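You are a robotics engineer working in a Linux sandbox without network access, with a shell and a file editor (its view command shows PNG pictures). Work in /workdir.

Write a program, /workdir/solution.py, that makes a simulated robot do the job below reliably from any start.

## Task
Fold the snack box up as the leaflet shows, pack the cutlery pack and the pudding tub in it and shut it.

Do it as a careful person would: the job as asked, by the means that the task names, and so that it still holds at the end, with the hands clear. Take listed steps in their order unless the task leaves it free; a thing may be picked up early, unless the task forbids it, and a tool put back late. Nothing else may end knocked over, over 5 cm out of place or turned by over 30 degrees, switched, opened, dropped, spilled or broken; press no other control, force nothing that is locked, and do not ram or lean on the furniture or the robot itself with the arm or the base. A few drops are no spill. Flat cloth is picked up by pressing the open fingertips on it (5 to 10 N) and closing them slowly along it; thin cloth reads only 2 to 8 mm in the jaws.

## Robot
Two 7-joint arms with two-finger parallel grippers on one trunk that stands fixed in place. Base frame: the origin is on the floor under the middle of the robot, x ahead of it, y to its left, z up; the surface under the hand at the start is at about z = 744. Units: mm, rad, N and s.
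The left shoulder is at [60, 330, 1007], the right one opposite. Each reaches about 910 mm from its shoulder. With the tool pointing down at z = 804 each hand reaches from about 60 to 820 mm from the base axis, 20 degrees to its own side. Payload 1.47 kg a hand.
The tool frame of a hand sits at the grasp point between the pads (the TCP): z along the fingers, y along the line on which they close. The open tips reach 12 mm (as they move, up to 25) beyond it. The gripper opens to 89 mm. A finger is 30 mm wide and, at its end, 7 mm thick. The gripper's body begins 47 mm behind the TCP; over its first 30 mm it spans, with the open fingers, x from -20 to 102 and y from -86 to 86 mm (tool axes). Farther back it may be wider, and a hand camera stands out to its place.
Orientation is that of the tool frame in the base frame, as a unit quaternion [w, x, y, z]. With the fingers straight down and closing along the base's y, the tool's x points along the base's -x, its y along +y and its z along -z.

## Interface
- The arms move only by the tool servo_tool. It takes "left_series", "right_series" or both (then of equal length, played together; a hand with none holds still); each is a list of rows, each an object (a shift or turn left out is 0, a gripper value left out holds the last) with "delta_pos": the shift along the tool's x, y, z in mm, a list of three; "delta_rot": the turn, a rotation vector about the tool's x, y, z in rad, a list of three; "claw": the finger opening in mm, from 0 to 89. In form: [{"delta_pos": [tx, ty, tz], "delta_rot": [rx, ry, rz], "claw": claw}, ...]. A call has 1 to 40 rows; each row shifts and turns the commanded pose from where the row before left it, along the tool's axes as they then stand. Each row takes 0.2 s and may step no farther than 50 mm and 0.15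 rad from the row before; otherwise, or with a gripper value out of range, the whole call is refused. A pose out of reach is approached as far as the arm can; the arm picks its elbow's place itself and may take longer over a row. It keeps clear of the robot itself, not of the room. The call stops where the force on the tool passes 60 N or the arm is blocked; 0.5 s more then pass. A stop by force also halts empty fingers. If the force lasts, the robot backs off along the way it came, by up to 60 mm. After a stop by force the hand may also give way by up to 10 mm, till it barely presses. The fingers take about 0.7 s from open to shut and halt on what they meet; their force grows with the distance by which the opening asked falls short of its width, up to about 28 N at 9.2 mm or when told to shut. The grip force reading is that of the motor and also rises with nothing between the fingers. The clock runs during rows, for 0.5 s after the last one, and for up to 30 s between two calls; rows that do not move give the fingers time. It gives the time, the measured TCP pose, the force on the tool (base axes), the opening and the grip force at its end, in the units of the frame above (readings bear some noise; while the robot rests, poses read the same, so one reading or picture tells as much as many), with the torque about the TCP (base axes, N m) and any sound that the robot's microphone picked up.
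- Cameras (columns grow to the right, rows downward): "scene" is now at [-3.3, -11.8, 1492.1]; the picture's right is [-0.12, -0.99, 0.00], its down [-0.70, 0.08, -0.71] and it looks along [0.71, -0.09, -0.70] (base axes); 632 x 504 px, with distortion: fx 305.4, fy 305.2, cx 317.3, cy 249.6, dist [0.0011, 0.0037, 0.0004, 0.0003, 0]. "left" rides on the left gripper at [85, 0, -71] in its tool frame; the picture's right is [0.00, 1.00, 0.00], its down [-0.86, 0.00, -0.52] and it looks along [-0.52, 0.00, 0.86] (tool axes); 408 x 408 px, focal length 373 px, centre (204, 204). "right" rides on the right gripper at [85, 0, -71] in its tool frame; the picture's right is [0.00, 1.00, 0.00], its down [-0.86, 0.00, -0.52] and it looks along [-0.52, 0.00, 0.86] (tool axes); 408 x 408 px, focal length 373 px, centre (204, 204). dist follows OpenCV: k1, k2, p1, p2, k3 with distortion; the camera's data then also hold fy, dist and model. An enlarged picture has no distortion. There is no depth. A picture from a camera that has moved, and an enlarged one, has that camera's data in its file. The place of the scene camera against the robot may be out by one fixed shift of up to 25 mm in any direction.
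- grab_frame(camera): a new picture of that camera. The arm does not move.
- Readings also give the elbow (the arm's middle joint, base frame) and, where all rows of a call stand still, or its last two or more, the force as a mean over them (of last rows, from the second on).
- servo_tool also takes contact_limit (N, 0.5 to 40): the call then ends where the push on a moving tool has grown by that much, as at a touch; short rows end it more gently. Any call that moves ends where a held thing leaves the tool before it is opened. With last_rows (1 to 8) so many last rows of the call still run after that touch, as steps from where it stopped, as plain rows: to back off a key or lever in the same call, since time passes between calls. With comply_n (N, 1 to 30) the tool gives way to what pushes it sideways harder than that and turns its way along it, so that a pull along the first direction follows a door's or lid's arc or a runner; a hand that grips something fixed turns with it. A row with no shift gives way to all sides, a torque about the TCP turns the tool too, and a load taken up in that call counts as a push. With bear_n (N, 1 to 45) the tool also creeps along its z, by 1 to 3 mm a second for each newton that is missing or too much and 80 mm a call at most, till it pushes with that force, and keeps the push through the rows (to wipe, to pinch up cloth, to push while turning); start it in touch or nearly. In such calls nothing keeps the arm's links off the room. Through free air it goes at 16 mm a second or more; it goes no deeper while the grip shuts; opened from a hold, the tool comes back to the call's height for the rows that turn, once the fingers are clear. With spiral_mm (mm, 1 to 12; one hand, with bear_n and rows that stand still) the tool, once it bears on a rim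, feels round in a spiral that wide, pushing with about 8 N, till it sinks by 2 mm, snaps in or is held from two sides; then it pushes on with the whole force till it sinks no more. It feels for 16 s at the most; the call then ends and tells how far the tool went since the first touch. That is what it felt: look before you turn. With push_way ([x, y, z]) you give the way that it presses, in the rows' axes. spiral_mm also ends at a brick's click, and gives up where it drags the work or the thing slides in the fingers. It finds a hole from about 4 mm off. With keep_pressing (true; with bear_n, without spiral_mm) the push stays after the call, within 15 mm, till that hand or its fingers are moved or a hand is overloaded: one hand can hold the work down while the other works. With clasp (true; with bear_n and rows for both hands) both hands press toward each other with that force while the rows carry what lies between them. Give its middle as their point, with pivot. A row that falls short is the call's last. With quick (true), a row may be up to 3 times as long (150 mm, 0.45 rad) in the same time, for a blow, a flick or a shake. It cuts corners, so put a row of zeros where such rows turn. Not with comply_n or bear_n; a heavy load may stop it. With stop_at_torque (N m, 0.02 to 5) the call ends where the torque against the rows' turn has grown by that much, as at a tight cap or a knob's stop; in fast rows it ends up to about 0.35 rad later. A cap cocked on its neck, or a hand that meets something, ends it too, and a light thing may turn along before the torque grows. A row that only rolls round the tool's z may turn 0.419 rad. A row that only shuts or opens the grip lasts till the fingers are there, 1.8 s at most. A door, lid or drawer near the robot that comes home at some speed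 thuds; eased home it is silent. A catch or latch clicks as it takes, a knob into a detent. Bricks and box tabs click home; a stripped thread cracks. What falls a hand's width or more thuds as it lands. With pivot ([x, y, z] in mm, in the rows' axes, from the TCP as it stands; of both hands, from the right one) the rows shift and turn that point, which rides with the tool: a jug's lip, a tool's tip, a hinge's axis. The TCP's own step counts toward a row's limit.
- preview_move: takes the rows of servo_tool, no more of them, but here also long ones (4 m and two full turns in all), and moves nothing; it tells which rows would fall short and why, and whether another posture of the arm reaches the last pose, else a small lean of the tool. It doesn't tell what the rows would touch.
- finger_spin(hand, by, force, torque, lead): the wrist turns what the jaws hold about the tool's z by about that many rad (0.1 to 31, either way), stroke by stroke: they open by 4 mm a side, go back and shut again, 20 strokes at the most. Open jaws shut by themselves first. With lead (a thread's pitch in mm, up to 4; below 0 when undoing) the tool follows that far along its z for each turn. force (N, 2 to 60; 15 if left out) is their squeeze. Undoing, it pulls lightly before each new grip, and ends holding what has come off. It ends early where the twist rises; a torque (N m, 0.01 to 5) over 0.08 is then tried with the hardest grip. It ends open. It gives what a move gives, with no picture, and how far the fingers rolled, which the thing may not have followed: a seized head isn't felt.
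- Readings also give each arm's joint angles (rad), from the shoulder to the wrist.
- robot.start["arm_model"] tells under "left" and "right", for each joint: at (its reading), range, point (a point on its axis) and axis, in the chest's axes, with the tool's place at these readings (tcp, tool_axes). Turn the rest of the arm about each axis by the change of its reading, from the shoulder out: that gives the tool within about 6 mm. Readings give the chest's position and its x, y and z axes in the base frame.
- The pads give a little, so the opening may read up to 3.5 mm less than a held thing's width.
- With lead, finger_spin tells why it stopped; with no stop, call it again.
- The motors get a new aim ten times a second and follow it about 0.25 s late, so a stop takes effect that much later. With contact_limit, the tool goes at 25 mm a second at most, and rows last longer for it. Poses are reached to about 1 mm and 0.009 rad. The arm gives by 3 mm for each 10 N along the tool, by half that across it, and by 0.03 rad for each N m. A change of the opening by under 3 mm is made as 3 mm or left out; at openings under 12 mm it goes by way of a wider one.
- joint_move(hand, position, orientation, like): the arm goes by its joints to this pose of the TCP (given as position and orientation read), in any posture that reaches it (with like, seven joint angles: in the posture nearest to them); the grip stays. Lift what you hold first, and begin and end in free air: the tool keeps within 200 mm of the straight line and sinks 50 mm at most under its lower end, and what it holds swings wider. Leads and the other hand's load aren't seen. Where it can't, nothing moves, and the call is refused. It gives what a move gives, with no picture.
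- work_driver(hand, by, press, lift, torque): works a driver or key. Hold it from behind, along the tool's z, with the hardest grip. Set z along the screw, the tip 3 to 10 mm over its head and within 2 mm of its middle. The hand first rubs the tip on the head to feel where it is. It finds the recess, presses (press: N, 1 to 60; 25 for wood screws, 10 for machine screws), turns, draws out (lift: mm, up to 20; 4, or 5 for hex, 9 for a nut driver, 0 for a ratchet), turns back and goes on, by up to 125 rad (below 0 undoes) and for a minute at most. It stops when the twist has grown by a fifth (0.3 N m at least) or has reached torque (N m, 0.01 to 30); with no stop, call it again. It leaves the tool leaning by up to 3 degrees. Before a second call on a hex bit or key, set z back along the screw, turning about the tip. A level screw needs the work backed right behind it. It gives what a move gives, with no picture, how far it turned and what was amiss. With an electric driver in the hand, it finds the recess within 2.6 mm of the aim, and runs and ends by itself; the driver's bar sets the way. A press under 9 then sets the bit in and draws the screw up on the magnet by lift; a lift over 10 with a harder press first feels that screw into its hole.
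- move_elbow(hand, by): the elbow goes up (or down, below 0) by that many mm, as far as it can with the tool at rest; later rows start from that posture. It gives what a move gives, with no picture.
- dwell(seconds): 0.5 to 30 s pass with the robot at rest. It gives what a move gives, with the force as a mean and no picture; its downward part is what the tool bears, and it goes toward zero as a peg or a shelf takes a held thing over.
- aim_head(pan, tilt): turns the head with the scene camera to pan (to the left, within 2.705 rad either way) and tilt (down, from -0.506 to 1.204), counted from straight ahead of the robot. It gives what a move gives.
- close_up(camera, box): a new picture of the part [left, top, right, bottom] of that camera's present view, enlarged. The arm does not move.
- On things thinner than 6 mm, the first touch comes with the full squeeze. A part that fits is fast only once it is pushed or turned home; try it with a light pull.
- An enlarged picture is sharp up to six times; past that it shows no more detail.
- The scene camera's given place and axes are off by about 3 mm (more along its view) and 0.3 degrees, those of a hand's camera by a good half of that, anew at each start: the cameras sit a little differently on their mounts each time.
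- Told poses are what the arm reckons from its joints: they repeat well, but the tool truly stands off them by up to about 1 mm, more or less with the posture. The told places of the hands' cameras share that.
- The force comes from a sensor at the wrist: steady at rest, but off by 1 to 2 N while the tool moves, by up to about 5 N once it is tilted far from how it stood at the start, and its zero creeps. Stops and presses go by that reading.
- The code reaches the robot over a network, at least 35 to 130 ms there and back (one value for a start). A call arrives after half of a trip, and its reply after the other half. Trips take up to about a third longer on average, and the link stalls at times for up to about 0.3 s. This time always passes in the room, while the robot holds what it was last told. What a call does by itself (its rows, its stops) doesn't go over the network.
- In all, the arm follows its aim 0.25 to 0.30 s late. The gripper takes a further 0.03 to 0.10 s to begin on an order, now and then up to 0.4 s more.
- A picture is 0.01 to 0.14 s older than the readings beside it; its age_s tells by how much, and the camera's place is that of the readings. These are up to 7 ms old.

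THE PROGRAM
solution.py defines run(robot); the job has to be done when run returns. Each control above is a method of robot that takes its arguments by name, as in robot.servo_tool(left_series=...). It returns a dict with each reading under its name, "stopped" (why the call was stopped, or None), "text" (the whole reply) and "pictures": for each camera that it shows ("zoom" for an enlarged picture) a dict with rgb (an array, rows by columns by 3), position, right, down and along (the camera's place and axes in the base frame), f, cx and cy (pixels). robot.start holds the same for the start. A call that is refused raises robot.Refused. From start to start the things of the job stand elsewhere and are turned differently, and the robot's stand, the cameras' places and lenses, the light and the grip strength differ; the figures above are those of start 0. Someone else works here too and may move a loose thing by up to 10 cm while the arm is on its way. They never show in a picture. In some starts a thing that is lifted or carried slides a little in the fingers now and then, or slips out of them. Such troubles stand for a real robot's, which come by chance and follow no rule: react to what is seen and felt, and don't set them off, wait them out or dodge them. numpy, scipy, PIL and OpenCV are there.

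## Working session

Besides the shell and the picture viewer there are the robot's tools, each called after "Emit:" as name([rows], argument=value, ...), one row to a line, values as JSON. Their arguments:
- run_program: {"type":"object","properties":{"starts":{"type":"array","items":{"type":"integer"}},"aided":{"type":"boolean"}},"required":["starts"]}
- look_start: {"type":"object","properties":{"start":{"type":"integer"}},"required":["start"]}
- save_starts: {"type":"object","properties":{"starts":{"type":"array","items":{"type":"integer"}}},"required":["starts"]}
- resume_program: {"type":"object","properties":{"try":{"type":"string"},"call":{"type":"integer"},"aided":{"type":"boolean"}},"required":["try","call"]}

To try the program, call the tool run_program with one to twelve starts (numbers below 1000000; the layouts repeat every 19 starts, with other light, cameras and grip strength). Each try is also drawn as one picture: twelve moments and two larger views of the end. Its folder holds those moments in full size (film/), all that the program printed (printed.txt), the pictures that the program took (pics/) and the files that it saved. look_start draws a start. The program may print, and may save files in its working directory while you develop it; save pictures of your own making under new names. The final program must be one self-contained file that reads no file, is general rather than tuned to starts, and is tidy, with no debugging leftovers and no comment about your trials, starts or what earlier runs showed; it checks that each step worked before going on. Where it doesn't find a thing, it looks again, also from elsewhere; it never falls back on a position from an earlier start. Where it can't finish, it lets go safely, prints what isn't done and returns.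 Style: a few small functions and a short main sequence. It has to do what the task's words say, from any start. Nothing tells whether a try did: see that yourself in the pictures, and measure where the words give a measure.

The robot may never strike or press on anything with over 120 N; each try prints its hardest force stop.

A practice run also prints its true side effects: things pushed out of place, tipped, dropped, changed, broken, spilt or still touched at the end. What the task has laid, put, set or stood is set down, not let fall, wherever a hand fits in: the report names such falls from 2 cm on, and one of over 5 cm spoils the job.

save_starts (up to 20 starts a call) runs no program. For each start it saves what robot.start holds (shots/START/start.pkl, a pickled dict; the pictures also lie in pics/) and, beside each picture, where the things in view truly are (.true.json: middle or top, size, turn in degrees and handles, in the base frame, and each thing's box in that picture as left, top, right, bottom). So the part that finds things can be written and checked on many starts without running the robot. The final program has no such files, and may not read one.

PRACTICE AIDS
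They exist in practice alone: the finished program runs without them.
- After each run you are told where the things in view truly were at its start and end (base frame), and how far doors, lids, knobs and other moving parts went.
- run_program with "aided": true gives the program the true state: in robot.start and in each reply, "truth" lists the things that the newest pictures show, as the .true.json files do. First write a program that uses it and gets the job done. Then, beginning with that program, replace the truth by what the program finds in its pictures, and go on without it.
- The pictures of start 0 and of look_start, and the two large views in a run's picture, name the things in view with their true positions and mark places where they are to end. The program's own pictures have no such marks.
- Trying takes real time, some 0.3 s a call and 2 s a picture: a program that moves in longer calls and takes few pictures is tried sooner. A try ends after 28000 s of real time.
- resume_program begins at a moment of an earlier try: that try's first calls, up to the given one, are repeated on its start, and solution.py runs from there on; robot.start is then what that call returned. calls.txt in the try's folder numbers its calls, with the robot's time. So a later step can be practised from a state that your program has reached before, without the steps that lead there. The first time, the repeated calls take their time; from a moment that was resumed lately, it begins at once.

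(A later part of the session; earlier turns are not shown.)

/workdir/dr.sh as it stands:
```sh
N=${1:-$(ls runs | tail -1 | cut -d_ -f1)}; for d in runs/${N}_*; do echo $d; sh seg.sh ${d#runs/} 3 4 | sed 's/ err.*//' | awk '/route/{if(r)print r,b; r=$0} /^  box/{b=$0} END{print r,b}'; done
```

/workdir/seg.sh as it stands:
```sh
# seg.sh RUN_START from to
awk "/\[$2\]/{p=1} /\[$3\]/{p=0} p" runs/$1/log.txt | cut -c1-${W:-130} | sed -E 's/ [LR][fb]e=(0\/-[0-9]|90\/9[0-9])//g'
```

Emit:
run_program(starts=[104,85,88,89,93,87], aided=true)

```text
start 104: the program ran to its end; ended at 216 s after 122 calls; force stops 0; side effects: none; picture: runs/135_start104/film.png
truly, at the start (base frame, mm): snack box middle [439.0, -170.0, 742.0], turned -31.0 degrees; cutlery pack middle [537.0, 278.0, 758.0], turned 154.0 degrees; snack box inside top [441.0, -166.0, 743.0], turned -31.0 degrees; pudding tub middle [401.0, 256.0, 767.0], turned 66.0 degrees; snack box back wall middle [485.0, -93.0, 742.0], turned to -0.0 degrees (shut 90.0, open 0.0); snack box front wall middle [393.0, -247.0, 742.0], turned to 0.0 degrees (shut 90.0, open 0.0); snack box left outer wall middle [326.0, -102.0, 742.0], turned to -0.0 degrees (shut 90.0, open 0.0); snack box left back ear middle [377.0, -31.0, 742.0], turned to 0.0 degrees (shut 90.0, open 0.0); white kitchen board middle [489.0, 255.0, 745.0], turned 66.0 degrees; snack box right outer wall middle [553.0, -237.0, 742.0], turned to -0.0 degrees (shut 90.0, open 0.0); snack box left front ear middle [287.0, -182.0, 742.0], turned to -0.0 degrees (shut 90.0, open 0.0); snack box left lid wing middle [431.0, 44.0, 742.0], turned to 0.0 degrees (shut 90.0, open 0.0); snack box right back ear middle [591.0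, -158.0, 742.0], turned to 0.0 degrees (shut 90.0, open 0.0); snack box left wall top middle [297.0, -85.0, 742.0], turned to -0.0 degrees (shut 90.0, open 0.0); snack box lid middle [530.0, -17.0, 742.0], turned to 0.0 degrees (shut 90.0, open 0.0); snack box right front ear middle [501.0, -309.0, 742.0], turned to -0.0 degrees (shut 90.0, open 0.0)
truly, at the end (base frame, mm): snack box middle [424.0, -173.0, 742.0], turned -100.0 degrees; cutlery pack middle [537.0, 278.0, 758.0], turned 154.0 degrees; snack box inside top [428.0, -174.0, 743.0], turned -100.0 degrees; pudding tub middle [401.0, 256.0, 767.0], turned 66.0 degrees; snack box right inner wall middle [391.0, -368.0, 743.0], turned to -0.0 degrees (shut 90.0, open 0.0); snack box left inner wall middle [458.0, 22.0, 742.0], turned to 0.0 degrees (shut 90.0, open 0.0); snack box right wall top middle [396.0, -336.0, 743.0], turned to 0.0 degrees (shut 90.0, open 0.0); white kitchen board middle [489.0, 255.0, 745.0], turned 66.0 degrees; snack box left front ear middle [380.0, -40.0, 771.0], turned to -10.1 degrees (shut 90.0, open 0.0); snack box left wall top middle [452.0, -10.0, 742.0], turned to 0.0 degrees (shut 90.0, open 0.0); snack box right front ear middle [338.0, -284.0, 771.0], turned to -10.1 degrees (shut 90.0, open 0.0); snack box right outer wall middle [402.0, -303.0, 742.0], turned to 0.2 degrees (shut 90.0, open 0.0); snack box right back ear middle [490.0, -311.0, 742.0], turned to 0.2 degrees (shut 90.0, open 0.0); snack box left outer wall middle [447.0, -43.0, 742.0], turned to 0.1 degrees (shut 90.0, open 0.0); snack box left back ear middle [532.0, -66.0, 742.0], turned to 0.1 degrees (shut 90.0, open 0.0); snack box right lid wing middle [581.0, -318.0, 742.0], turned to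 0.2 degrees (shut 90.0, open 0.0)
truly, parts that move: snack box back wall turns from 90 (shut) to 0 (open) degrees: -0 at the start, -0 to 0.1 on the way, -0 at the end; snack box front wall turns from 90 (shut) to 0 (open) degrees: 0 at the start, 0 to 147.5 on the way, 83.9 at the end; snack box left outer wall turns from 90 (shut) to 0 (open) degrees: -0 at the start, -0 to 0.1 on the way, 0.1 at the end; snack box left back ear turns from 90 (shut) to 0 (open) degrees: 0 at the start, 0 to 0.1 on the way, 0.1 at the end; snack box right outer wall turns from 90 (shut) to 0 (open) degrees: -0 at the start, -0 to 0.2 on the way, 0.2 at the end; snack box left front ear turns from 90 (shut) to 0 (open) degrees: -0 at the start, -23.2 to -0 on the way, -10.1 at the end; snack box left lid wing turns from 90 (shut) to 0 (open) degrees: 0 at the start, -0.2 to 0.1 on the way, 0.1 at the end; snack box right back ear turns from 90 (shut) to 0 (open) degrees: 0 at the start, 0 to 0.2 on the way, 0.2 at the end

start 85: the program ran to its end; ended at 182 s after 100 calls; force stops 0; side effects: none; picture: runs/135_start85/film.png
truly, at the start (base frame, mm): snack box middle [439.0, -170.0, 742.0], turned -31.0 degrees; cutlery pack middle [537.0, 278.0, 758.0], turned 154.0 degrees; snack box inside top [441.0, -166.0, 743.0], turned -31.0 degrees; pudding tub middle [401.0, 256.0, 767.0], turned 66.0 degrees; snack box back wall middle [485.0, -93.0, 742.0], turned to -0.0 degrees (shut 90.0, open 0.0); snack box left back ear middle [377.0, -31.0, 742.0], turned to 0.0 degrees (shut 90.0, open 0.0); snack box left outer wall middle [326.0, -102.0, 742.0], turned to -0.0 degrees (shut 90.0, open 0.0); snack box front wall middle [393.0, -247.0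, 742.0], turned to 0.0 degrees (shut 90.0, open 0.0); white kitchen board middle [489.0, 255.0, 745.0], turned 66.0 degrees; snack box lid middle [530.0, -17.0, 742.0], turned to 0.0 degrees (shut 90.0, open 0.0); snack box right back ear middle [591.0, -158.0, 742.0], turned to 0.0 degrees (shut 90.0, open 0.0); snack box right outer wall middle [553.0, -237.0, 742.0], turned to -0.0 degrees (shut 90.0, open 0.0); snack box left wall top middle [297.0, -85.0, 742.0], turned to -0.0 degrees (shut 90.0, open 0.0); snack box left front ear middle [287.0, -182.0, 742.0], turned to -0.0 degrees (shut 90.0, open 0.0); snack box left lid wing middle [431.0, 44.0, 742.0], turned to 0.0 degrees (shut 90.0, open 0.0); snack box right wall top middle [581.0, -254.0, 742.0], turned to -0.0 degrees (shut 90.0, open 0.0)
truly, at the end (base frame, mm): snack box middle [430.0, -175.0, 742.0], turned -100.0 degrees; cutlery pack middle [537.0, 278.0, 758.0], turned 154.0 degrees; snack box inside top [434.0, -175.0, 743.0], turned -100.0 degrees; pudding tub middle [401.0, 256.0, 767.0], turned 66.0 degrees; snack box right inner wall middle [397.0, -370.0, 743.0], turned to 0.0 degrees (shut 90.0, open 0.0); snack box left inner wall middle [463.0, 21.0, 742.0], turned to 0.0 degrees (shut 90.0, open 0.0); snack box right wall top middle [402.0, -338.0, 743.0], turned to 0.0 degrees (shut 90.0, open 0.0); white kitchen board middle [489.0, 255.0, 745.0], turned 66.0 degrees; snack box left front ear middle [386.0, -41.0, 771.0], turned to -9.4 degrees (shut 90.0, open 0.0); snack box left wall top middle [458.0, -12.0, 742.0], turned to 0.0 degrees (shut 90.0, open 0.0); snack box right front ear middle [344.0, -286.0, 771.0], turned to -9.4 degrees (shut 90.0, open 0.0); snack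 box right outer wall middle [408.0, -305.0, 742.0], turned to 0.3 degrees (shut 90.0, open 0.0); snack box left outer wall middle [452.0, -45.0, 742.0], turned to 0.0 degrees (shut 90.0, open 0.0); snack box right back ear middle [496.0, -312.0, 742.0], turned to 0.3 degrees (shut 90.0, open 0.0); snack box left back ear middle [538.0, -67.0, 742.0], turned to 0.1 degrees (shut 90.0, open 0.0); snack box right lid wing middle [587.0, -319.0, 742.0], turned to 0.2 degrees (shut 90.0, open 0.0)
truly, parts that move: snack box back wall turns from 90 (shut) to 0 (open) degrees: -0 at the start, -0 to -0 on the way, -0 at the end; snack box left back ear turns from 90 (shut) to 0 (open) degrees: 0 at the start, 0 to 0.1 on the way, 0.1 at the end; snack box left outer wall turns from 90 (shut) to 0 (open) degrees: -0 at the start, -0 to -0 on the way, 0 at the end; snack box front wall turns from 90 (shut) to 0 (open) degrees: 0 at the start, 0 to 147.3 on the way, 83.7 at the end; snack box lid turns from 90 (shut) to 0 (open) degrees: 0 at the start, 0 to 0 on the way, 0 at the end; snack box right back ear turns from 90 (shut) to 0 (open) degrees: 0 at the start, 0 to 0.3 on the way, 0.3 at the end; snack box right outer wall turns from 90 (shut) to 0 (open) degrees: -0 at the start, -0 to 0.3 on the way, 0.3 at the end; snack box left wall top turns from 90 (shut) to 0 (open) degrees: -0 at the start, -0 to -0 on the way, 0 at the end

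start 88: the program ran to its end; ended at 230 s after 127 calls; force stops 0; side effects: none; picture: runs/135_start88/film.png
truly, at the start (base frame, mm): snack box middle [617.0, -158.0, 746.0], turned -179.0 degrees; cutlery pack middle [749.0, 197.0, 762.0], turned -130.0 degrees; snack box inside top [617.0, -162.0, 747.0], turned -179.0 degrees; pudding tub middle [736.0, 60.0, 771.0], turned 142.0 degrees; snack box right back ear middle [493.0, -248.0, 746.0], turned to 0.0 degrees (shut 90.0, open 0.0); snack box right lid wing middle [503.0, -339.0, 746.0], turned to 0.0 degrees (shut 90.0, open 0.0); snack box right wall top middle [451.0, -160.0, 746.0], turned to -0.0 degrees (shut 90.0, open 0.0); snack box right outer wall middle [485.0, -160.0, 746.0], turned to -0.0 degrees (shut 90.0, open 0.0); snack box right inner wall middle [419.0, -161.0, 746.0], turned to -0.0 degrees (shut 90.0, open 0.0); snack box back wall middle [618.0, -248.0, 746.0], turned to -0.0 degrees (shut 90.0, open 0.0); snack box lid middle [619.0, -336.0, 746.0], turned to 0.0 degrees (shut 90.0, open 0.0); snack box right front ear middle [491.0, -72.0, 746.0], turned to -0.0 degrees (shut 90.0, open 0.0); snack box tuck flap middle [620.0, -421.0, 746.0], turned to -0.0 degrees (shut 90.0, open 0.0); snack box front wall middle [616.0, -69.0, 746.0], turned to 0.0 degrees (shut 90.0, open 0.0); snack box left lid wing middle [735.0, -336.0, 746.0], turned to 0.0 degrees (shut 90.0, open 0.0); snack box left back ear middle [742.0, -245.0, 746.0], turned to 0.0 degrees (shut 90.0, open 0.0)
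truly, at the end (base frame, mm): snack box middle [538.0, -175.0, 746.0], turned -95.0 degrees; cutlery pack middle [749.0, 197.0, 762.0], turned -130.0 degrees; snack box inside top [542.0, -176.0, 747.0], turned -95.0 degrees; pudding tub middle [736.0, 60.0, 771.0], turned 142.0 degrees; snack box right inner wall middle [521.0, -373.0, 746.0], turned to -0.0 degrees (shut 90.0, open 0.0); snack box left inner wall middle [556.0, 22.0, 747.0], turned to -0.0 degrees (shut 90.0, open 0.0); snack box right front ear middle [465.0, -294.0, 776.0], turned to -1.0 degrees (shut 90.0, open 0.0); snack box left front ear middle [487.0, -46.0, 776.0], turned to -1.0 degrees (shut 90.0, open 0.0); snack box right wall top middle [524.0, -340.0, 746.0], turned to 0.0 degrees (shut 90.0, open 0.0); snack box left wall top middle [553.0, -11.0, 746.0], turned to 0.1 degrees (shut 90.0, open 0.0); snack box right outer wall middle [527.0, -307.0, 746.0], turned to 0.0 degrees (shut 90.0, open 0.0); snack box left outer wall middle [550.0, -44.0, 746.0], turned to 0.0 degrees (shut 90.0, open 0.0); snack box right back ear middle [615.0, -307.0, 746.0], turned to 0.0 degrees (shut 90.0, open 0.0); snack box left back ear middle [637.0, -59.0, 746.0], turned to 0.0 degrees (shut 90.0, open 0.0); white kitchen board middle [759.0, 144.0, 749.0], turned 142.0 degrees; snack box front wall middle [477.0, -170.0, 777.0], turned to 83.8 degrees (shut 90.0, open 0.0)
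truly, parts that move: snack box right back ear turns from 90 (shut) to 0 (open) degrees: 0 at the start, 0 to 0 on the way, 0 at the end; snack box right lid wing turns from 90 (shut) to 0 (open) degrees: 0 at the start, 0 to 0 on the way, 0 at the end; snack box right wall top turns from 90 (shut) to 0 (open) degrees: -0 at the start, -0 to -0 on the way, 0 at the end; snack box right outer wall turns from 90 (shut) to 0 (open) degrees: -0 at the start, -0 to -0 on the way, 0 at the end; snack box right inner wall turns from 90 (shut) to 0 (open) degrees: -0 at the start, -0 to -0 on the way, -0 at the end; snack box back wall turns from 90 (shut) to 0 (open) degrees: -0 at the start, -0 to -0 on the way, -0 at the end; snack box lid turns from 90 (shut) to 0 (open) degrees: 0 at the start, 0 to 0 on the way, 0 at the end; snack box right front ear turns from 90 (shut) to 0 (open) degrees: -0 at the start, -8.7 to -0 on the way, -1 at the end

start 89: the program ran to its end; ended at 230 s after 128 calls; force stops 0; side effects: none; picture: runs/135_start89/film.png
truly, at the start (base frame, mm): snack box middle [571.0, -302.0, 734.0], turned -168.0 degrees; cutlery pack middle [478.0, 179.0, 750.0], turned -108.0 degrees; snack box inside top [572.0, -306.0, 735.0], turned -168.0 degrees; pudding tub middle [518.0, 48.0, 759.0], turned 164.0 degrees; white kitchen board middle [507.0, 134.0, 737.0], turned 164.0 degrees; snack box right inner wall middle [377.0, -342.0, 734.0], turned to -0.0 degrees (shut 90.0, open 0.0); snack box right front ear middle [432.0, -241.0, 734.0], turned to -0.0 degrees (shut 90.0, open 0.0); snack box right wall top middle [409.0, -335.0, 734.0], turned to -0.0 degrees (shut 90.0, open 0.0); snack box right outer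 wall middle [442.0, -329.0, 734.0], turned to -0.0 degrees (shut 90.0, open 0.0); snack box right back ear middle [467.0, -413.0, 734.0], turned to 0.0 degrees (shut 90.0, open 0.0); snack box front wall middle [553.0, -215.0, 734.0], turned to 0.0 degrees (shut 90.0, open 0.0); snack box right lid wing middle [494.0, -501.0, 734.0], turned to 0.0 degrees (shut 90.0, open 0.0); snack box left front ear middle [675.0, -191.0, 734.0], turned to -0.0 degrees (shut 90.0, open 0.0); snack box back wall middle [589.0, -390.0, 734.0], turned to -0.0 degrees (shut 90.0, open 0.0)
truly, at the end (base frame, mm): snack box middle [478.0, -280.0, 735.0], turned -100.0 degrees; cutlery pack middle [478.0, 179.0, 750.0], turned -108.0 degrees; snack box inside top [482.0, -281.0, 736.0], turned -100.0 degrees; pudding tub middle [518.0, 48.0, 759.0], turned 164.0 degrees; snack box right inner wall middle [444.0, -475.0, 735.0], turned to -0.0 degrees (shut 90.0, open 0.0); snack box left inner wall middle [512.0, -85.0, 735.0], turned to 0.0 degrees (shut 90.0, open 0.0); white kitchen board middle [507.0, 134.0, 737.0], turned 164.0 degrees; snack box right wall top middle [450.0, -443.0, 735.0], turned to -0.0 degrees (shut 90.0, open 0.0); snack box right front ear middle [395.0, -392.0, 764.0], turned to -1.0 degrees (shut 90.0, open 0.0); snack box left front ear middle [438.0, -147.0, 764.0], turned to -1.0 degrees (shut 90.0, open 0.0); snack box left wall top middle [506.0, -117.0, 735.0], turned to 0.0 degrees (shut 90.0, open 0.0); snack box right outer wall middle [455.0, -410.0, 735.0], turned to 0.0 degrees (shut 90.0, open 0.0); snack box left outer wall middle [501.0, -150.0, 735.0], turned to 0.0 degrees (shut 90.0, open 0.0); snack box right back ear middle [543.0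, -418.0, 735.0], turned to 0.0 degrees (shut 90.0, open 0.0); snack box left back ear middle [586.0, -173.0, 735.0], turned to 0.0 degrees (shut 90.0, open 0.0); snack box right lid wing middle [635.0, -425.0, 735.0], turned to 0.0 degrees (shut 90.0, open 0.0)
truly, parts that move: snack box right inner wall turns from 90 (shut) to 0 (open) degrees: -0 at the start, -0 to -0 on the way, -0 at the end; snack box right front ear turns from 90 (shut) to 0 (open) degrees: -0 at the start, -13.4 to -0 on the way, -1 at the end; snack box right wall top turns from 90 (shut) to 0 (open) degrees: -0 at the start, -0 to -0 on the way, -0 at the end; snack box right outer wall turns from 90 (shut) to 0 (open) degrees: -0 at the start, -0 to -0 on the way, 0 at the end; snack box right back ear turns from 90 (shut) to 0 (open) degrees: 0 at the start, 0 to 0 on the way, 0 at the end; snack box front wall turns from 90 (shut) to 0 (open) degrees: 0 at the start, 0 to 144.5 on the way, 83.9 at the end; snack box right lid wing turns from 90 (shut) to 0 (open) degrees: 0 at the start, 0 to 0 on the way, 0 at the end; snack box left front ear turns from 90 (shut) to 0 (open) degrees: -0 at the start, -13.4 to -0 on the way, -1 at the end

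start 93: the program ran to its end; ended at 185 s after 98 calls; force stops 0; side effects: none; picture: runs/135_start93/film.png
truly, at the start (base frame, mm): snack box middle [595.0, -288.0, 747.0], turned -127.0 degrees; cutlery pack middle [758.0, 41.0, 762.0], turned 59.0 degrees; snack box inside top [598.0, -291.0, 748.0], turned -127.0 degrees; pudding tub middle [747.0, 178.0, 772.0], turned -29.0 degrees; snack box right front ear middle [450.0, -335.0, 747.0], turned to -0.0 degrees (shut 90.0, open 0.0); snack box front wall middle [523.0, -235.0, 747.0], turned to 0.0 degrees (shut 90.0, open 0.0); snack box right outer wall middle [516.0, -394.0, 747.0], turned to -0.0 degrees (shut 90.0, open 0.0); snack box right wall top middle [496.0, -421.0, 747.0], turned to 0.0 degrees (shut 90.0, open 0.0); snack box right inner wall middle [476.0, -447.0, 747.0], turned to 0.0 degrees (shut 90.0, open 0.0); snack box left front ear middle [598.0, -136.0, 747.0], turned to -0.0 degrees (shut 90.0, open 0.0); white kitchen board middle [739.0, 91.0, 750.0], turned -29.0 degrees; snack box right back ear middle [591.0, -440.0, 747.0], turned to 0.0 degrees (shut 90.0, open 0.0); snack box left outer wall middle [673.0, -182.0, 747.0], turned to -0.0 degrees (shut 90.0, open 0.0); snack box back wall middle [666.0, -342.0, 747.0], turned to -0.0 degrees (shut 90.0, open 0.0); snack box left wall top middle [693.0, -156.0, 747.0], turned to 0.0 degrees (shut 90.0, open 0.0)
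truly, at the end (base frame, mm): snack box middle [537.0, -250.0, 747.0], turned -95.0 degrees; cutlery pack middle [758.0, 41.0, 762.0], turned 59.0 degrees; snack box inside top [541.0, -250.0, 748.0], turned -95.0 degrees; pudding tub middle [747.0, 178.0, 772.0], turned -29.0 degrees; snack box left inner wall middle [556.0, -52.0, 747.0], turned to -0.0 degrees (shut 90.0, open 0.0); snack box right inner wall middle [518.0, -447.0, 747.0], turned to -0.0 degrees (shut 90.0, open 0.0); snack box left front ear middle [484.0, -120.0, 776.0], turned to -9.4 degrees (shut 90.0, open 0.0); snack box right front ear middle [460.0, -367.0, 776.0], turned to -9.4 degrees (shut 90.0, open 0.0); snack box left wall top middle [553.0, -85.0, 747.0], turned to 0.4 degrees (shut 90.0, open 0.0); snack box right wall top middle [521.0, -414.0, 747.0], turned to 0.0 degrees (shut 90.0, open 0.0); snack box left outer wall middle [550.0, -118.0, 747.0], turned to 0.0 degrees (shut 90.0, open 0.0); snack box right outer wall middle [525.0, -381.0, 747.0], turned to 0.0 degrees (shut 90.0, open 0.0); snack box right back ear middle [613.0, -382.0, 747.0], turned to 0.2 degrees (shut 90.0, open 0.0); snack box left back ear middle [637.0, -134.0, 747.0], turned to 0.0 degrees (shut 90.0, open 0.0); white kitchen board middle [739.0, 91.0, 750.0], turned -29.0 degrees; snack box front wall middle [476.0, -244.0, 777.0], turned to 84.2 degrees (shut 90.0, open 0.0)
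truly, parts that move: snack box right front ear turns from 90 (shut) to 0 (open) degrees: -0 at the start, -22.1 to -0 on the way, -9.4 at the end; snack box front wall turns from 90 (shut) to 0 (open) degrees: 0 at the start, 0 to 147.1 on the way, 84.2 at the end; snack box right outer wall turns from 90 (shut) to 0 (open) degrees: -0 at the start, -0 to -0 on the way, 0 at the end; snack box right wall top turns from 90 (shut) to 0 (open) degrees: 0 at the start, 0 to 0 on the way, 0 at the end; snack box right inner wall turns from 90 (shut) to 0 (open) degrees: 0 at the start, 0 to 0 on the way, -0 at the end; snack box left front ear turns from 90 (shut) to 0 (open) degrees: -0 at the start, -22.1 to -0 on the way, -9.4 at the end; snack box right back ear turns from 90 (shut) to 0 (open) degrees: 0 at the start, 0 to 0.2 on the way, 0.2 at the end; snack box left outer wall turns from 90 (shut) to 0 (open) degrees: -0 at the start, -0 to -0 on the way, 0 at the end

start 87: the program ran to its end; ended at 180 s after 103 calls; force stops 0; side effects: none; picture: runs/135_start87/film.png
truly, at the start (base frame, mm): snack box middle [315.0, -558.0, 750.0], turned -83.0 degrees; cutlery pack middle [599.0, -169.0, 765.0], turned 78.0 degrees; snack box inside top [319.0, -557.0, 751.0], turned -83.0 degrees; pudding tub middle [544.0, -43.0, 775.0], turned -10.0 degrees; snack box back wall middle [403.0, -546.0, 750.0], turned to -0.0 degrees (shut 90.0, open 0.0); snack box left back ear middle [386.0, -423.0, 750.0], turned to 0.0 degrees (shut 90.0, open 0.0); snack box left outer wall middle [298.0, -427.0, 750.0], turned to -0.0 degrees (shut 90.0, open 0.0); snack box left wall top middle [294.0, -394.0, 750.0], turned to 0.0 degrees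 (shut 90.0, open 0.0); snack box lid middle [491.0, -535.0, 750.0], turned to 0.0 degrees (shut 90.0, open 0.0); snack box left lid wing middle [478.0, -420.0, 750.0], turned to 0.0 degrees (shut 90.0, open 0.0); snack box left inner wall middle [289.0, -361.0, 750.0], turned to 0.0 degrees (shut 90.0, open 0.0); snack box right back ear middle [417.0, -670.0, 750.0], turned to 0.0 degrees (shut 90.0, open 0.0); snack box right outer wall middle [331.0, -689.0, 750.0], turned to -0.0 degrees (shut 90.0, open 0.0); snack box right lid wing middle [507.0, -650.0, 750.0], turned to 0.0 degrees (shut 90.0, open 0.0); snack box tuck flap middle [576.0, -525.0, 750.0], turned to -0.0 degrees (shut 90.0, open 0.0); white kitchen board middle [565.0, -128.0, 753.0], turned -10.0 degrees
truly, at the end (base frame, mm): snack box middle [358.0, -403.0, 750.0], turned -105.0 degrees; cutlery pack middle [599.0, -169.0, 765.0], turned 78.0 degrees; snack box inside top [362.0, -404.0, 751.0], turned -105.0 degrees; pudding tub middle [544.0, -43.0, 775.0], turned -10.0 degrees; snack box left inner wall middle [409.0, -212.0, 750.0], turned to 0.0 degrees (shut 90.0, open 0.0); snack box right back ear middle [410.0, -546.0, 750.0], turned to 0.3 degrees (shut 90.0, open 0.0); snack box right inner wall middle [306.0, -594.0, 750.0], turned to 0.0 degrees (shut 90.0, open 0.0); snack box left wall top middle [401.0, -243.0, 750.0], turned to 0.0 degrees (shut 90.0, open 0.0); snack box left front ear middle [328.0, -266.0, 779.0], turned to -5.5 degrees (shut 90.0, open 0.0); snack box right lid wing middle [501.0, -562.0, 750.0], turned to 0.3 degrees (shut 90.0, open 0.0); snack box right wall top middle [315.0, -563.0, 750.0], turned to 0.0 degrees (shut 90.0, open 0.0); white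 kitchen board middle [565.0, -128.0, 753.0], turned -10.0 degrees; snack box right outer wall middle [323.0, -531.0, 750.0], turned to 0.3 degrees (shut 90.0, open 0.0); snack box left outer wall middle [392.0, -276.0, 750.0], turned to 0.0 degrees (shut 90.0, open 0.0); snack box right front ear middle [263.0, -506.0, 779.0], turned to -5.5 degrees (shut 90.0, open 0.0); snack box left back ear middle [475.0, -306.0, 750.0], turned to 0.1 degrees (shut 90.0, open 0.0)
truly, parts that move: snack box back wall turns from 90 (shut) to 0 (open) degrees: -0 at the start, -0 to 0.3 on the way, -0 at the end; snack box left back ear turns from 90 (shut) to 0 (open) degrees: 0 at the start, 0 to 0.1 on the way, 0.1 at the end; snack box left outer wall turns from 90 (shut) to 0 (open) degrees: -0 at the start, -0 to -0 on the way, 0 at the end; snack box left wall top turns from 90 (shut) to 0 (open) degrees: 0 at the start, 0 to 0 on the way, 0 at the end; snack box lid turns from 90 (shut) to 0 (open) degrees: 0 at the start, 0 to 0.2 on the way, 0.1 at the end; snack box left lid wing turns from 90 (shut) to 0 (open) degrees: 0 at the start, 0 to 0.1 on the way, 0.1 at the end; snack box left inner wall turns from 90 (shut) to 0 (open) degrees: 0 at the start, 0 to 0 on the way, 0 at the end; snack box right back ear turns from 90 (shut) to 0 (open) degrees: 0 at the start, 0 to 0.3 on the way, 0.3 at the end
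```

```bash
cd /workdir && sh dr.sh 135; grep -h '!!\|stop#\|short#' runs/135_*/log.txt | cut -c1-140; echo; for r in 127_start88 127_start89; do sh seg.sh $r 3 4 | grep -c route; done; sh seg.sh 135_start104 3 4 | sed 's/ err.*//'
```

```text
runs/135_start104
  route to [ 340. -190.  -90.] 53 [ 70. 131.] 0   box 426 -174 -42.4
  route to [ 340. -190.  -90.] 43 [ 70. 131.] 0   box 344 -179 -90.5
runs/135_start85
  route to [ 352. -175.  -85.] 48 [ 70. 131.] 0   box 354 -171 -85.5
runs/135_start87
  route to [ 328. -370. -115.] 54 [ 70. 131.] 0   box 326 -366 -114.9
runs/135_start88
  route to [ 548. -248. -132.] 47 [131. -70.] 0   box 543 -244 -131.0
  route to [ 502. -175. -100.] 32 [70. 70.] 0   box 507 -176 -101.0
runs/135_start89
  route to [ 447. -331. -148.] 37 [131. -70.] 0   box 459 -339 -142.3
  route to [ 424. -265. -100.] 40 [131.  70.] 0   box 428 -269 -100.3
runs/135_start93
  route to [ 526. -250. -100.] 29 [70. 70.] 0   box 512 -235 -103.8
  stop#92 fold_front_wall+16 stopped in row 4 (right hand): the held thing left the tool; the commanded pose is now the
  stop#70 fold_front_wall+16 stopped in row 4 (right hand): the held thing left the tool; the commanded pose is now the
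  stop#73 fold_front_wall+16 stopped in row 4 (right hand): the held thing left the tool; the commanded pose is now the
  stop#97 fold_front_wall+16 stopped in row 4 (right hand): the held thing left the tool; the commanded pose is now the
  stop#98 fold_front_wall+16 stopped in row 4 (right hand): the held thing left the tool; the commanded pose is now the
  stop#68 fold_front_wall+16 stopped in row 4 (right hand): the held thing left the tool; the commanded pose is now the

2
2
#17 t=37 [3] raise the front wall
  box 439 -170 -30.8
  route to [ 340. -190.  -90.] 53 [ 70. 131.] 0
  box 426 -175 -37.9
  box 425 -174 -41.9
  box 426 -174 -42.4
  route to [ 340. -190.  -90.] 43 [ 70. 131.] 0
  box 409 -179 -50.0
  box 383 -181 -64.1
  box 361 -181 -77.9
  box 348 -180 -89.4
  box 346 -178 -90.8
  stop#92 fold_front_wall+16 stopped in row 4 (right hand): the held thing left the tool; the commanded pose is now the
  box 344 -179 -90.5
```

```bash
cd /workdir && cp -r src src135 && cat src/[a-y]_*.py > solution.py && python3 -m pyflakes solution.py; python3 -c "import solution"; wc solution.py; grep -n "open(\|truth\|pickle" solution.py
```

```text
 1490  7794 65685 solution.py
python3.13: No module named pyflakes
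```

Emit:
run_program(starts=[200,201,202,203,204,205,206,207,208,209])

```text
start 200: the program ran to its end; ended at 1017 s after 459 calls; force stops 0; side effects: none; picture: runs/136_start200/film.png
truly, at the start (base frame, mm): snack box middle [490.0, -201.0, 739.0], turned -92.0 degrees; cutlery pack middle [656.0, 57.0, 755.0], turned 11.0 degrees; snack box inside top [494.0, -201.0, 740.0], turned -92.0 degrees; pudding tub middle [751.0, 156.0, 764.0], turned -77.0 degrees; snack box right back ear middle [572.0, -329.0, 739.0], turned to 0.0 degrees (shut 90.0, open 0.0); snack box right outer wall middle [484.0, -333.0, 739.0], turned to -0.0 degrees (shut 90.0, open 0.0); snack box right wall top middle [483.0, -366.0, 739.0], turned to -0.0 degrees (shut 90.0, open 0.0); snack box back wall middle [579.0, -205.0, 739.0], turned to -0.0 degrees (shut 90.0, open 0.0); snack box right inner wall middle [481.0, -399.0, 739.0], turned to 0.0 degrees (shut 90.0, open 0.0); snack box right lid wing middle [664.0, -324.0, 739.0], turned to 0.0 degrees (shut 90.0, open 0.0); snack box right front ear middle [397.0, -321.0, 739.0], turned to -0.0 degrees (shut 90.0, open 0.0); snack box left inner wall middle [498.0, -3.0, 739.0], turned to 0.0 degrees (shut 90.0, open 0.0); snack box lid middle [668.0, -209.0, 739.0], turned to 0.0 degrees (shut 90.0, open 0.0); snack box front wall middle [401.0, -197.0, 739.0], turned to 0.0 degrees (shut 90.0, open 0.0); white kitchen board middle [681.0, 104.0, 742.0], turned -77.0 degrees; snack box left wall top middle [497.0, -36.0, 739.0], turned to 0.0 degrees (shut 90.0, open 0.0)
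truly, at the end (base frame, mm): snack box middle [444.0, -174.0, 739.0], turned -94.0 degrees; cutlery pack middle [480.0, -175.0, 749.0], turned -92.0 degrees; snack box inside top [448.0, -174.0, 740.0], turned -94.0 degrees; pudding tub middle [436.0, -172.0, 758.0], turned -66.0 degrees; snack box right wall top middle [437.0, -272.0, 801.0], turned to 88.6 degrees (shut 90.0, open 0.0); snack box left wall top middle [451.0, -75.0, 801.0], turned to 88.6 degrees (shut 90.0, open 0.0); snack box right outer wall middle [437.0, -275.0, 770.0], turned to 89.6 degrees (shut 90.0, open 0.0); snack box right inner wall middle [437.0, -270.0, 771.0], turned to 90.7 degrees (shut 90.0, open 0.0); snack box right lid wing middle [437.0, -264.0, 776.0], turned to 94.7 degrees (shut 90.0, open 0.0); snack box left outer wall middle [451.0, -73.0, 770.0], turned to 89.6 degrees (shut 90.0, open 0.0); snack box left front ear middle [418.0, -73.0, 769.0], turned to 89.9 degrees (shut 90.0, open 0.0); snack box left inner wall middle [450.0, -78.0, 771.0], turned to 90.7 degrees (shut 90.0, open 0.0); snack box left lid wing middle [449.0, -84.0, 776.0], turned to 95.7 degrees (shut 90.0, open 0.0); snack box lid middle [444.0, -174.0, 799.0], turned to 91.0 degrees (shut 90.0, open 0.0); white kitchen board middle [681.0, 104.0, 742.0], turned -77.0 degrees; snack box front wall middle [385.0, -170.0, 770.0], turned to 89.4 degrees (shut 90.0, open 0.0)
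truly, parts that move: snack box right back ear turns from 90 (shut) to 0 (open) degrees: 0 at the start, -1.3 to 157.7 on the way, 90 at the end; snack box right outer wall turns from 90 (shut) to 0 (open) degrees: -0 at the start, -0 to 90.6 on the way, 89.6 at the end; snack box right wall top turns from 90 (shut) to 0 (open) degrees: -0 at the start, -0 to 103.2 on the way, 88.6 at the end; snack box back wall turns from 90 (shut) to 0 (open) degrees: -0 at the start, -0 to 92.5 on the way, 91 at the end; snack box right inner wall turns from 90 (shut) to 0 (open) degrees: 0 at the start, 0 to 106.2 on the way, 90.7 at the end; snack box right lid wing turns from 90 (shut) to 0 (open) degrees: 0 at the start, -0.1 to 159.4 on the way, 94.7 at the end; snack box right front ear turns from 90 (shut) to 0 (open) degrees: -0 at the start, -14.5 to 159.1 on the way, 90 at the end; snack box left inner wall turns from 90 (shut) to 0 (open) degrees: 0 at the start, -0.2 to 106.7 on the way, 90.7 at the end
The snack box is folded, packed and shut.

start 201: the program ran to its end; ended at 1047 s after 471 calls; force stops 0; side effects: none; picture: runs/136_start201/film.png
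truly, at the start (base frame, mm): snack box middle [315.0, -558.0, 750.0], turned -83.0 degrees; cutlery pack middle [599.0, -169.0, 765.0], turned 78.0 degrees; pudding tub middle [544.0, -43.0, 775.0], turned -10.0 degrees; white kitchen board middle [565.0, -128.0, 753.0], turned -10.0 degrees; snack box right front ear middle [243.0, -692.0, 750.0], turned to -0.0 degrees (shut 90.0, open 0.0); snack box front wall middle [226.0, -569.0, 750.0], turned to 0.0 degrees (shut 90.0, open 0.0); snack box right outer wall middle [332.0, -689.0, 750.0], turned to -0.0 degrees (shut 90.0, open 0.0); snack box right wall top middle [336.0, -722.0, 750.0], turned to -0.0 degrees (shut 90.0, open 0.0); snack box right inner wall middle [340.0, -754.0, 750.0], turned to 0.0 degrees (shut 90.0, open 0.0); snack box right back ear middle [418.0, -670.0, 750.0], turned to 0.0 degrees (shut 90.0, open 0.0); snack box left inner wall middle [290.0, -361.0, 750.0], turned to 0.0 degrees (shut 90.0, open 0.0); snack box left outer wall middle [298.0, -427.0, 750.0], turned to -0.0 degrees (shut 90.0, open 0.0)
truly, at the end (base frame, mm): snack box middle [403.0, -341.0, 750.0], turned -88.0 degrees; cutlery pack middle [440.0, -340.0, 759.0], turned 94.0 degrees; snack box inside top [407.0, -341.0, 751.0], turned -88.0 degrees; pudding tub middle [398.0, -341.0, 769.0], turned 30.0 degrees; snack box right wall top middle [406.0, -440.0, 812.0], turned to 88.5 degrees (shut 90.0, open 0.0); snack box left wall top middle [400.0, -243.0, 812.0], turned to 88.9 degrees (shut 90.0, open 0.0); snack box right outer wall middle [406.0, -442.0, 781.0], turned to 89.6 degrees (shut 90.0, open 0.0); snack box left outer wall middle [400.0, -240.0, 781.0], turned to 89.6 degrees (shut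 90.0, open 0.0); snack box right inner wall middle [406.0, -437.0, 781.0], turned to 90.8 degrees (shut 90.0, open 0.0); snack box right lid wing middle [405.0, -431.0, 786.0], turned to 95.8 degrees (shut 90.0, open 0.0); snack box left lid wing middle [400.0, -251.0, 786.0], turned to 95.2 degrees (shut 90.0, open 0.0); snack box left front ear middle [368.0, -244.0, 779.0], turned to 89.5 degrees (shut 90.0, open 0.0); white kitchen board middle [565.0, -128.0, 753.0], turned -10.0 degrees; leaflet middle [707.0, -647.0, 881.0], turned -104.0 degrees; snack box lid middle [403.0, -341.0, 810.0], turned to 91.0 degrees (shut 90.0, open 0.0); snack box back wall middle [461.0, -340.0, 781.0], turned to 91.0 degrees (shut 90.0, open 0.0)
truly, parts that move: snack box right front ear turns from 90 (shut) to 0 (open) degrees: -0 at the start, -11.4 to 158.2 on the way, 89.5 at the end; snack box front wall turns from 90 (shut) to 0 (open) degrees: 0 at the start, 0 to 143.5 on the way, 89.4 at the end; snack box right outer wall turns from 90 (shut) to 0 (open) degrees: -0 at the start, -0 to 90.5 on the way, 89.6 at the end; snack box right wall top turns from 90 (shut) to 0 (open) degrees: -0 at the start, -0 to 103.2 on the way, 88.5 at the end; snack box right inner wall turns from 90 (shut) to 0 (open) degrees: 0 at the start, 0 to 106.9 on the way, 90.8 at the end; snack box right back ear turns from 90 (shut) to 0 (open) degrees: 0 at the start, -1.3 to 154.9 on the way, 89.5 at the end; snack box left inner wall turns from 90 (shut) to 0 (open) degrees: 0 at the start, -0.4 to 107.4 on the way, 90.5 at the end; snack box left outer wall turns from 90 (shut) to 0 (open) degrees: -0 at the start, -2 to 90.5 on the way, 89.6 at the end
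The snack box is folded, packed and shut.

start 202: the program ran to its end; ended at 1154 s after 533 calls; force stops 0; side effects: none; picture: runs/136_start202/film.png
truly, at the start (base frame, mm): snack box middle [617.0, -158.0, 746.0], turned -179.0 degrees; cutlery pack middle [749.0, 197.0, 762.0], turned -130.0 degrees; snack box inside top [617.0, -162.0, 747.0], turned -179.0 degrees; pudding tub middle [736.0, 60.0, 771.0], turned 142.0 degrees; snack box right inner wall middle [419.0, -161.0, 746.0], turned to -0.0 degrees (shut 90.0, open 0.0); snack box right wall top middle [451.0, -160.0, 746.0], turned to -0.0 degrees (shut 90.0, open 0.0); snack box right outer wall middle [485.0, -160.0, 746.0], turned to -0.0 degrees (shut 90.0, open 0.0); snack box right back ear middle [493.0, -248.0, 746.0], turned to 0.0 degrees (shut 90.0, open 0.0); snack box right front ear middle [491.0, -72.0, 746.0], turned to -0.0 degrees (shut 90.0, open 0.0); snack box right lid wing middle [503.0, -339.0, 746.0], turned to 0.0 degrees (shut 90.0, open 0.0); snack box back wall middle [618.0, -248.0, 746.0], turned to -0.0 degrees (shut 90.0, open 0.0); snack box front wall middle [616.0, -69.0, 746.0], turned to 0.0 degrees (shut 90.0, open 0.0); snack box lid middle [619.0, -336.0, 746.0], turned to 0.0 degrees (shut 90.0, open 0.0); snack box tuck flap middle [620.0, -421.0, 746.0], turned to -0.0 degrees (shut 90.0, open 0.0); snack box left outer wall middle [749.0, -157.0, 746.0], turned to -0.0 degrees (shut 90.0, open 0.0); white kitchen board middle [759.0, 144.0, 749.0], turned 142.0 degrees
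truly, at the end (base frame, mm): snack box middle [544.0, -189.0, 746.0], turned -94.0 degrees; cutlery pack middle [581.0, -190.0, 756.0], turned 89.0 degrees; snack box inside top [548.0, -189.0, 747.0], turned -94.0 degrees; pudding tub middle [540.0, -188.0, 765.0], turned 161.0 degrees; snack box left wall top middle [550.0, -90.0, 808.0], turned to 88.8 degrees (shut 90.0, open 0.0); snack box right wall top middle [537.0, -288.0, 808.0], turned to 88.5 degrees (shut 90.0, open 0.0); snack box left outer wall middle [551.0, -88.0, 778.0], turned to 89.6 degrees (shut 90.0, open 0.0); snack box left front ear middle [518.0, -88.0, 776.0], turned to 89.5 degrees (shut 90.0, open 0.0); snack box right outer wall middle [537.0, -290.0, 778.0], turned to 89.6 degrees (shut 90.0, open 0.0); snack box right inner wall middle [538.0, -285.0, 778.0], turned to 90.8 degrees (shut 90.0, open 0.0); snack box left lid wing middle [549.0, -99.0, 783.0], turned to 95.5 degrees (shut 90.0, open 0.0); snack box right lid wing middle [537.0, -279.0, 783.0], turned to 95.4 degrees (shut 90.0, open 0.0); white kitchen board middle [759.0, 144.0, 749.0], turned 142.0 degrees; snack box lid middle [544.0, -189.0, 806.0], turned to 91.0 degrees (shut 90.0, open 0.0); snack box front wall middle [485.0, -185.0, 777.0], turned to 89.4 degrees (shut 90.0, open 0.0); snack box tuck flap middle [487.0, -185.0, 776.0], turned to 88.6 degrees (shut 90.0, open 0.0)
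truly, parts that move: snack box right inner wall turns from 90 (shut) to 0 (open) degrees: -0 at the start, -0 to 106.7 on the way, 90.8 at the end; snack box right wall top turns from 90 (shut) to 0 (open) degrees: -0 at the start, -0 to 103.5 on the way, 88.5 at the end; snack box right outer wall turns from 90 (shut) to 0 (open) degrees: -0 at the start, -0 to 90.5 on the way, 89.6 at the end; snack box right back ear turns from 90 (shut) to 0 (open) degrees: 0 at the start, -1.3 to 155.5 on the way, 89.7 at the end; snack box right front ear turns from 90 (shut) to 0 (open) degrees: -0 at the start, -24.8 to 157.7 on the way, 89.9 at the end; snack box right lid wing turns from 90 (shut) to 0 (open) degrees: 0 at the start, 0 to 160.1 on the way, 95.4 at the end; snack box back wall turns from 90 (shut) to 0 (open) degrees: -0 at the start, -0 to 92.7 on the way, 91 at the end; snack box front wall turns from 90 (shut) to 0 (open) degrees: 0 at the start, 0 to 148.1 on the way, 89.4 at the end
The snack box is folded, packed and shut.

start 203: the program ran to its end; ended at 1134 s after 528 calls; force stops 0; side effects: none; picture: runs/136_start203/film.png
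truly, at the start (base frame, mm): snack box middle [571.0, -302.0, 734.0], turned -168.0 degrees; cutlery pack middle [478.0, 179.0, 750.0], turned -108.0 degrees; snack box inside top [572.0, -306.0, 735.0], turned -168.0 degrees; pudding tub middle [518.0, 48.0, 759.0], turned 164.0 degrees; snack box right back ear middle [467.0, -413.0, 734.0], turned to 0.0 degrees (shut 90.0, open 0.0); snack box right outer wall middle [442.0, -329.0, 734.0], turned to -0.0 degrees (shut 90.0, open 0.0); snack box right wall top middle [409.0, -335.0, 734.0], turned to -0.0 degrees (shut 90.0, open 0.0); snack box right lid wing middle [494.0, -501.0, 734.0], turned to 0.0 degrees (shut 90.0, open 0.0); snack box back wall middle [589.0, -390.0, 734.0], turned to -0.0 degrees (shut 90.0, open 0.0); snack box right inner wall middle [377.0, -342.0, 734.0], turned to -0.0 degrees (shut 90.0, open 0.0); snack box lid middle [607.0, -476.0, 734.0], turned to 0.0 degrees (shut 90.0, open 0.0); snack box right front ear middle [432.0, -241.0, 734.0], turned to -0.0 degrees (shut 90.0, open 0.0); white kitchen board middle [507.0, 134.0, 737.0], turned 164.0 degrees; snack box front wall middle [553.0, -215.0, 734.0], turned to 0.0 degrees (shut 90.0, open 0.0); snack box tuck flap middle [624.0, -560.0, 734.0], turned to -0.0 degrees (shut 90.0, open 0.0); snack box left back ear middle [711.0, -363.0, 734.0], turned to 0.0 degrees (shut 90.0, open 0.0)
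truly, at the end (base frame, mm): snack box middle [513.0, -275.0, 734.0], turned -96.0 degrees; cutlery pack middle [548.0, -279.0, 744.0], turned -93.0 degrees; snack box inside top [516.0, -275.0, 735.0], turned -96.0 degrees; pudding tub middle [505.0, -273.0, 753.0], turned -171.0 degrees; white kitchen board middle [507.0, 134.0, 737.0], turned 164.0 degrees; snack box left wall top middle [523.0, -177.0, 797.0], turned to 88.6 degrees (shut 90.0, open 0.0); snack box right wall top middle [502.0, -373.0, 797.0], turned to 88.4 degrees (shut 90.0, open 0.0); snack box left outer wall middle [523.0, -174.0, 766.0], turned to 89.6 degrees (shut 90.0, open 0.0); snack box left front ear middle [490.0, -173.0, 764.0], turned to 89.5 degrees (shut 90.0, open 0.0); snack box right outer wall middle [502.0, -375.0, 766.0], turned to 89.6 degrees (shut 90.0, open 0.0); snack box left lid wing middle [521.0, -185.0, 771.0], turned to 95.2 degrees (shut 90.0, open 0.0); snack box right inner wall middle [503.0, -370.0, 766.0], turned to 90.9 degrees (shut 90.0, open 0.0); snack box right lid wing middle [503.0, -365.0, 771.0], turned to 95.5 degrees (shut 90.0, open 0.0); snack box lid middle [513.0, -275.0, 795.0], turned to 91.0 degrees (shut 90.0, open 0.0); snack box front wall middle [454.0, -269.0, 765.0], turned to 89.4 degrees (shut 90.0, open 0.0); snack box tuck flap middle [456.0, -269.0, 764.0], turned to 88.6 degrees (shut 90.0, open 0.0)
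truly, parts that move: snack box right back ear turns from 90 (shut) to 0 (open) degrees: 0 at the start, -1.3 to 152.1 on the way, 89.5 at the end; snack box right outer wall turns from 90 (shut) to 0 (open) degrees: -0 at the start, -0 to 90.6 on the way, 89.6 at the end; snack box right wall top turns from 90 (shut) to 0 (open) degrees: -0 at the start, -0 to 103.6 on the way, 88.4 at the end; snack box right lid wing turns from 90 (shut) to 0 (open) degrees: 0 at the start, 0 to 160.1 on the way, 95.5 at the end; snack box back wall turns from 90 (shut) to 0 (open) degrees: -0 at the start, -0 to 94.5 on the way, 91 at the end; snack box right inner wall turns from 90 (shut) to 0 (open) degrees: -0 at the start, -0 to 106.7 on the way, 90.9 at the end; snack box lid turns from 90 (shut) to 0 (open) degrees: 0 at the start, -2.2 to 91.1 on the way, 91 at the end; snack box right front ear turns from 90 (shut) to 0 (open) degrees: -0 at the start, -5 to 157.9 on the way, 89.7 at the end
Trying to raise the front wall: the front wall was not bent far enough.
The snack box is folded, packed and shut.

start 204: the program ran to its end; ended at 1054 s after 482 calls; force stops 0; side effects: none; picture: runs/136_start204/film.png
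truly, at the start (base frame, mm): snack box middle [593.0, -206.0, 749.0], turned -66.0 degrees; cutlery pack middle [722.0, 286.0, 764.0], turned 115.0 degrees; snack box inside top [597.0, -204.0, 750.0], turned -66.0 degrees; pudding tub middle [603.0, 354.0, 774.0], turned 27.0 degrees; snack box left front ear middle [462.0, -128.0, 749.0], turned to -0.0 degrees (shut 90.0, open 0.0); snack box front wall middle [511.0, -242.0, 749.0], turned to 0.0 degrees (shut 90.0, open 0.0); snack box left outer wall middle [539.0, -85.0, 749.0], turned to -0.0 degrees (shut 90.0, open 0.0); snack box left wall top middle [525.0, -55.0, 749.0], turned to 0.0 degrees (shut 90.0, open 0.0); snack box left inner wall middle [512.0, -25.0, 749.0], turned to 0.0 degrees (shut 90.0, open 0.0); snack box right front ear middle [564.0, -355.0, 749.0], turned to -0.0 degrees (shut 90.0, open 0.0); snack box left back ear middle [622.0, -56.0, 749.0], turned to 0.0 degrees (shut 90.0, open 0.0); snack box right outer wall middle [647.0, -326.0, 749.0], turned to -0.0 degrees (shut 90.0, open 0.0); snack box back wall middle [675.0, -169.0, 749.0], turned to -0.0 degrees (shut 90.0, open 0.0); white kitchen board middle [671.0, 299.0, 752.0], turned 27.0 degrees; snack box right wall top middle [661.0, -356.0, 749.0], turned to -0.0 degrees (shut 90.0, open 0.0); snack box right inner wall middle [674.0, -386.0, 749.0], turned to 0.0 degrees (shut 90.0, open 0.0)
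truly, at the end (base frame, mm): snack box middle [556.0, -147.0, 749.0], turned -99.0 degrees; cutlery pack middle [592.0, -155.0, 758.0], turned 83.0 degrees; snack box inside top [560.0, -148.0, 750.0], turned -99.0 degrees; pudding tub middle [552.0, -146.0, 768.0], turned 16.0 degrees; snack box right wall top middle [541.0, -245.0, 811.0], turned to 89.2 degrees (shut 90.0, open 0.0); snack box left wall top middle [572.0, -50.0, 811.0], turned to 88.5 degrees (shut 90.0, open 0.0); snack box right outer wall middle [540.0, -247.0, 780.0], turned to 89.6 degrees (shut 90.0, open 0.0); snack box left outer wall middle [572.0, -48.0, 780.0], turned to 89.6 degrees (shut 90.0, open 0.0); snack box right inner wall middle [541.0, -242.0, 781.0], turned to 90.1 degrees (shut 90.0, open 0.0); snack box right lid wing middle [541.0, -236.0, 786.0], turned to 95.5 degrees (shut 90.0, open 0.0); snack box left inner wall middle [571.0, -53.0, 781.0], turned to 90.9 degrees (shut 90.0, open 0.0); snack box left lid wing middle [570.0, -58.0, 786.0], turned to 94.6 degrees (shut 90.0, open 0.0); white kitchen board middle [671.0, 299.0, 752.0], turned 27.0 degrees; snack box lid middle [556.0, -147.0, 809.0], turned to 91.0 degrees (shut 90.0, open 0.0); snack box front wall middle [498.0, -138.0, 780.0], turned to 89.4 degrees (shut 90.0, open 0.0); snack box tuck flap middle [500.0, -138.0, 779.0], turned to 88.6 degrees (shut 90.0, open 0.0)
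truly, parts that move: snack box left front ear turns from 90 (shut) to 0 (open) degrees: -0 at the start, -19.2 to 157.6 on the way, 89.5 at the end; snack box front wall turns from 90 (shut) to 0 (open) degrees: 0 at the start, 0 to 146.2 on the way, 89.4 at the end; snack box left outer wall turns from 90 (shut) to 0 (open) degrees: -0 at the start, -0 to 90.5 on the way, 89.6 at the end; snack box left wall top turns from 90 (shut) to 0 (open) degrees: 0 at the start, -0.4 to 103.6 on the way, 88.5 at the end; snack box left inner wall turns from 90 (shut) to 0 (open) degrees: 0 at the start, -0.1 to 107.3 on the way, 90.9 at the end; snack box right front ear turns from 90 (shut) to 0 (open) degrees: -0 at the start, -19.2 to 161.4 on the way, 90 at the end; snack box left back ear turns from 90 (shut) to 0 (open) degrees: 0 at the start, -8.5 to 156 on the way, 89.5 at the end; snack box right outer wall turns from 90 (shut) to 0 (open) degrees: -0 at the start, -0 to 90.6 on the way, 89.6 at the end
The snack box is folded, packed and shut.

start 205: the program ran to its end; ended at 1058 s after 492 calls; force stops 0; side effects: none; picture: runs/136_start205/film.png
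truly, at the start (base frame, mm): snack box middle [568.0, -64.0, 751.0], turned -82.0 degrees; cutlery pack middle [631.0, 383.0, 766.0], turned -27.0 degrees; snack box inside top [572.0, -63.0, 752.0], turned -82.0 degrees; pudding tub middle [767.0, 402.0, 776.0], turned -115.0 degrees; snack box front wall middle [479.0, -76.0, 751.0], turned to 0.0 degrees (shut 90.0, open 0.0); snack box right front ear middle [497.0, -199.0, 751.0], turned to -0.0 degrees (shut 90.0, open 0.0); snack box right outer wall middle [586.0, -194.0, 751.0], turned to 0.0 degrees (shut 90.0, open 0.0); snack box right wall top middle [590.0, -227.0, 751.0], turned to 0.0 degrees (shut 90.0, open 0.0); snack box left front ear middle [464.0, 48.0, 751.0], turned to -0.0 degrees (shut 90.0, open 0.0); snack box right inner wall middle [595.0, -260.0, 751.0], turned to 0.0 degrees (shut 90.0, open 0.0); snack box back wall middle [656.0, -51.0, 751.0], turned to -0.0 degrees (shut 90.0, open 0.0); snack box left outer wall middle [550.0, 67.0, 751.0], turned to -0.0 degrees (shut 90.0, open 0.0); snack box right back ear middle [672.0, -175.0, 751.0], turned to 0.0 degrees (shut 90.0, open 0.0); white kitchen board middle [679.0, 405.0, 754.0], turned -115.0 degrees; snack box left wall top middle [545.0, 100.0, 751.0], turned to 0.0 degrees (shut 90.0, open 0.0); snack box left back ear middle [638.0, 72.0, 751.0], turned to 0.0 degrees (shut 90.0, open 0.0)
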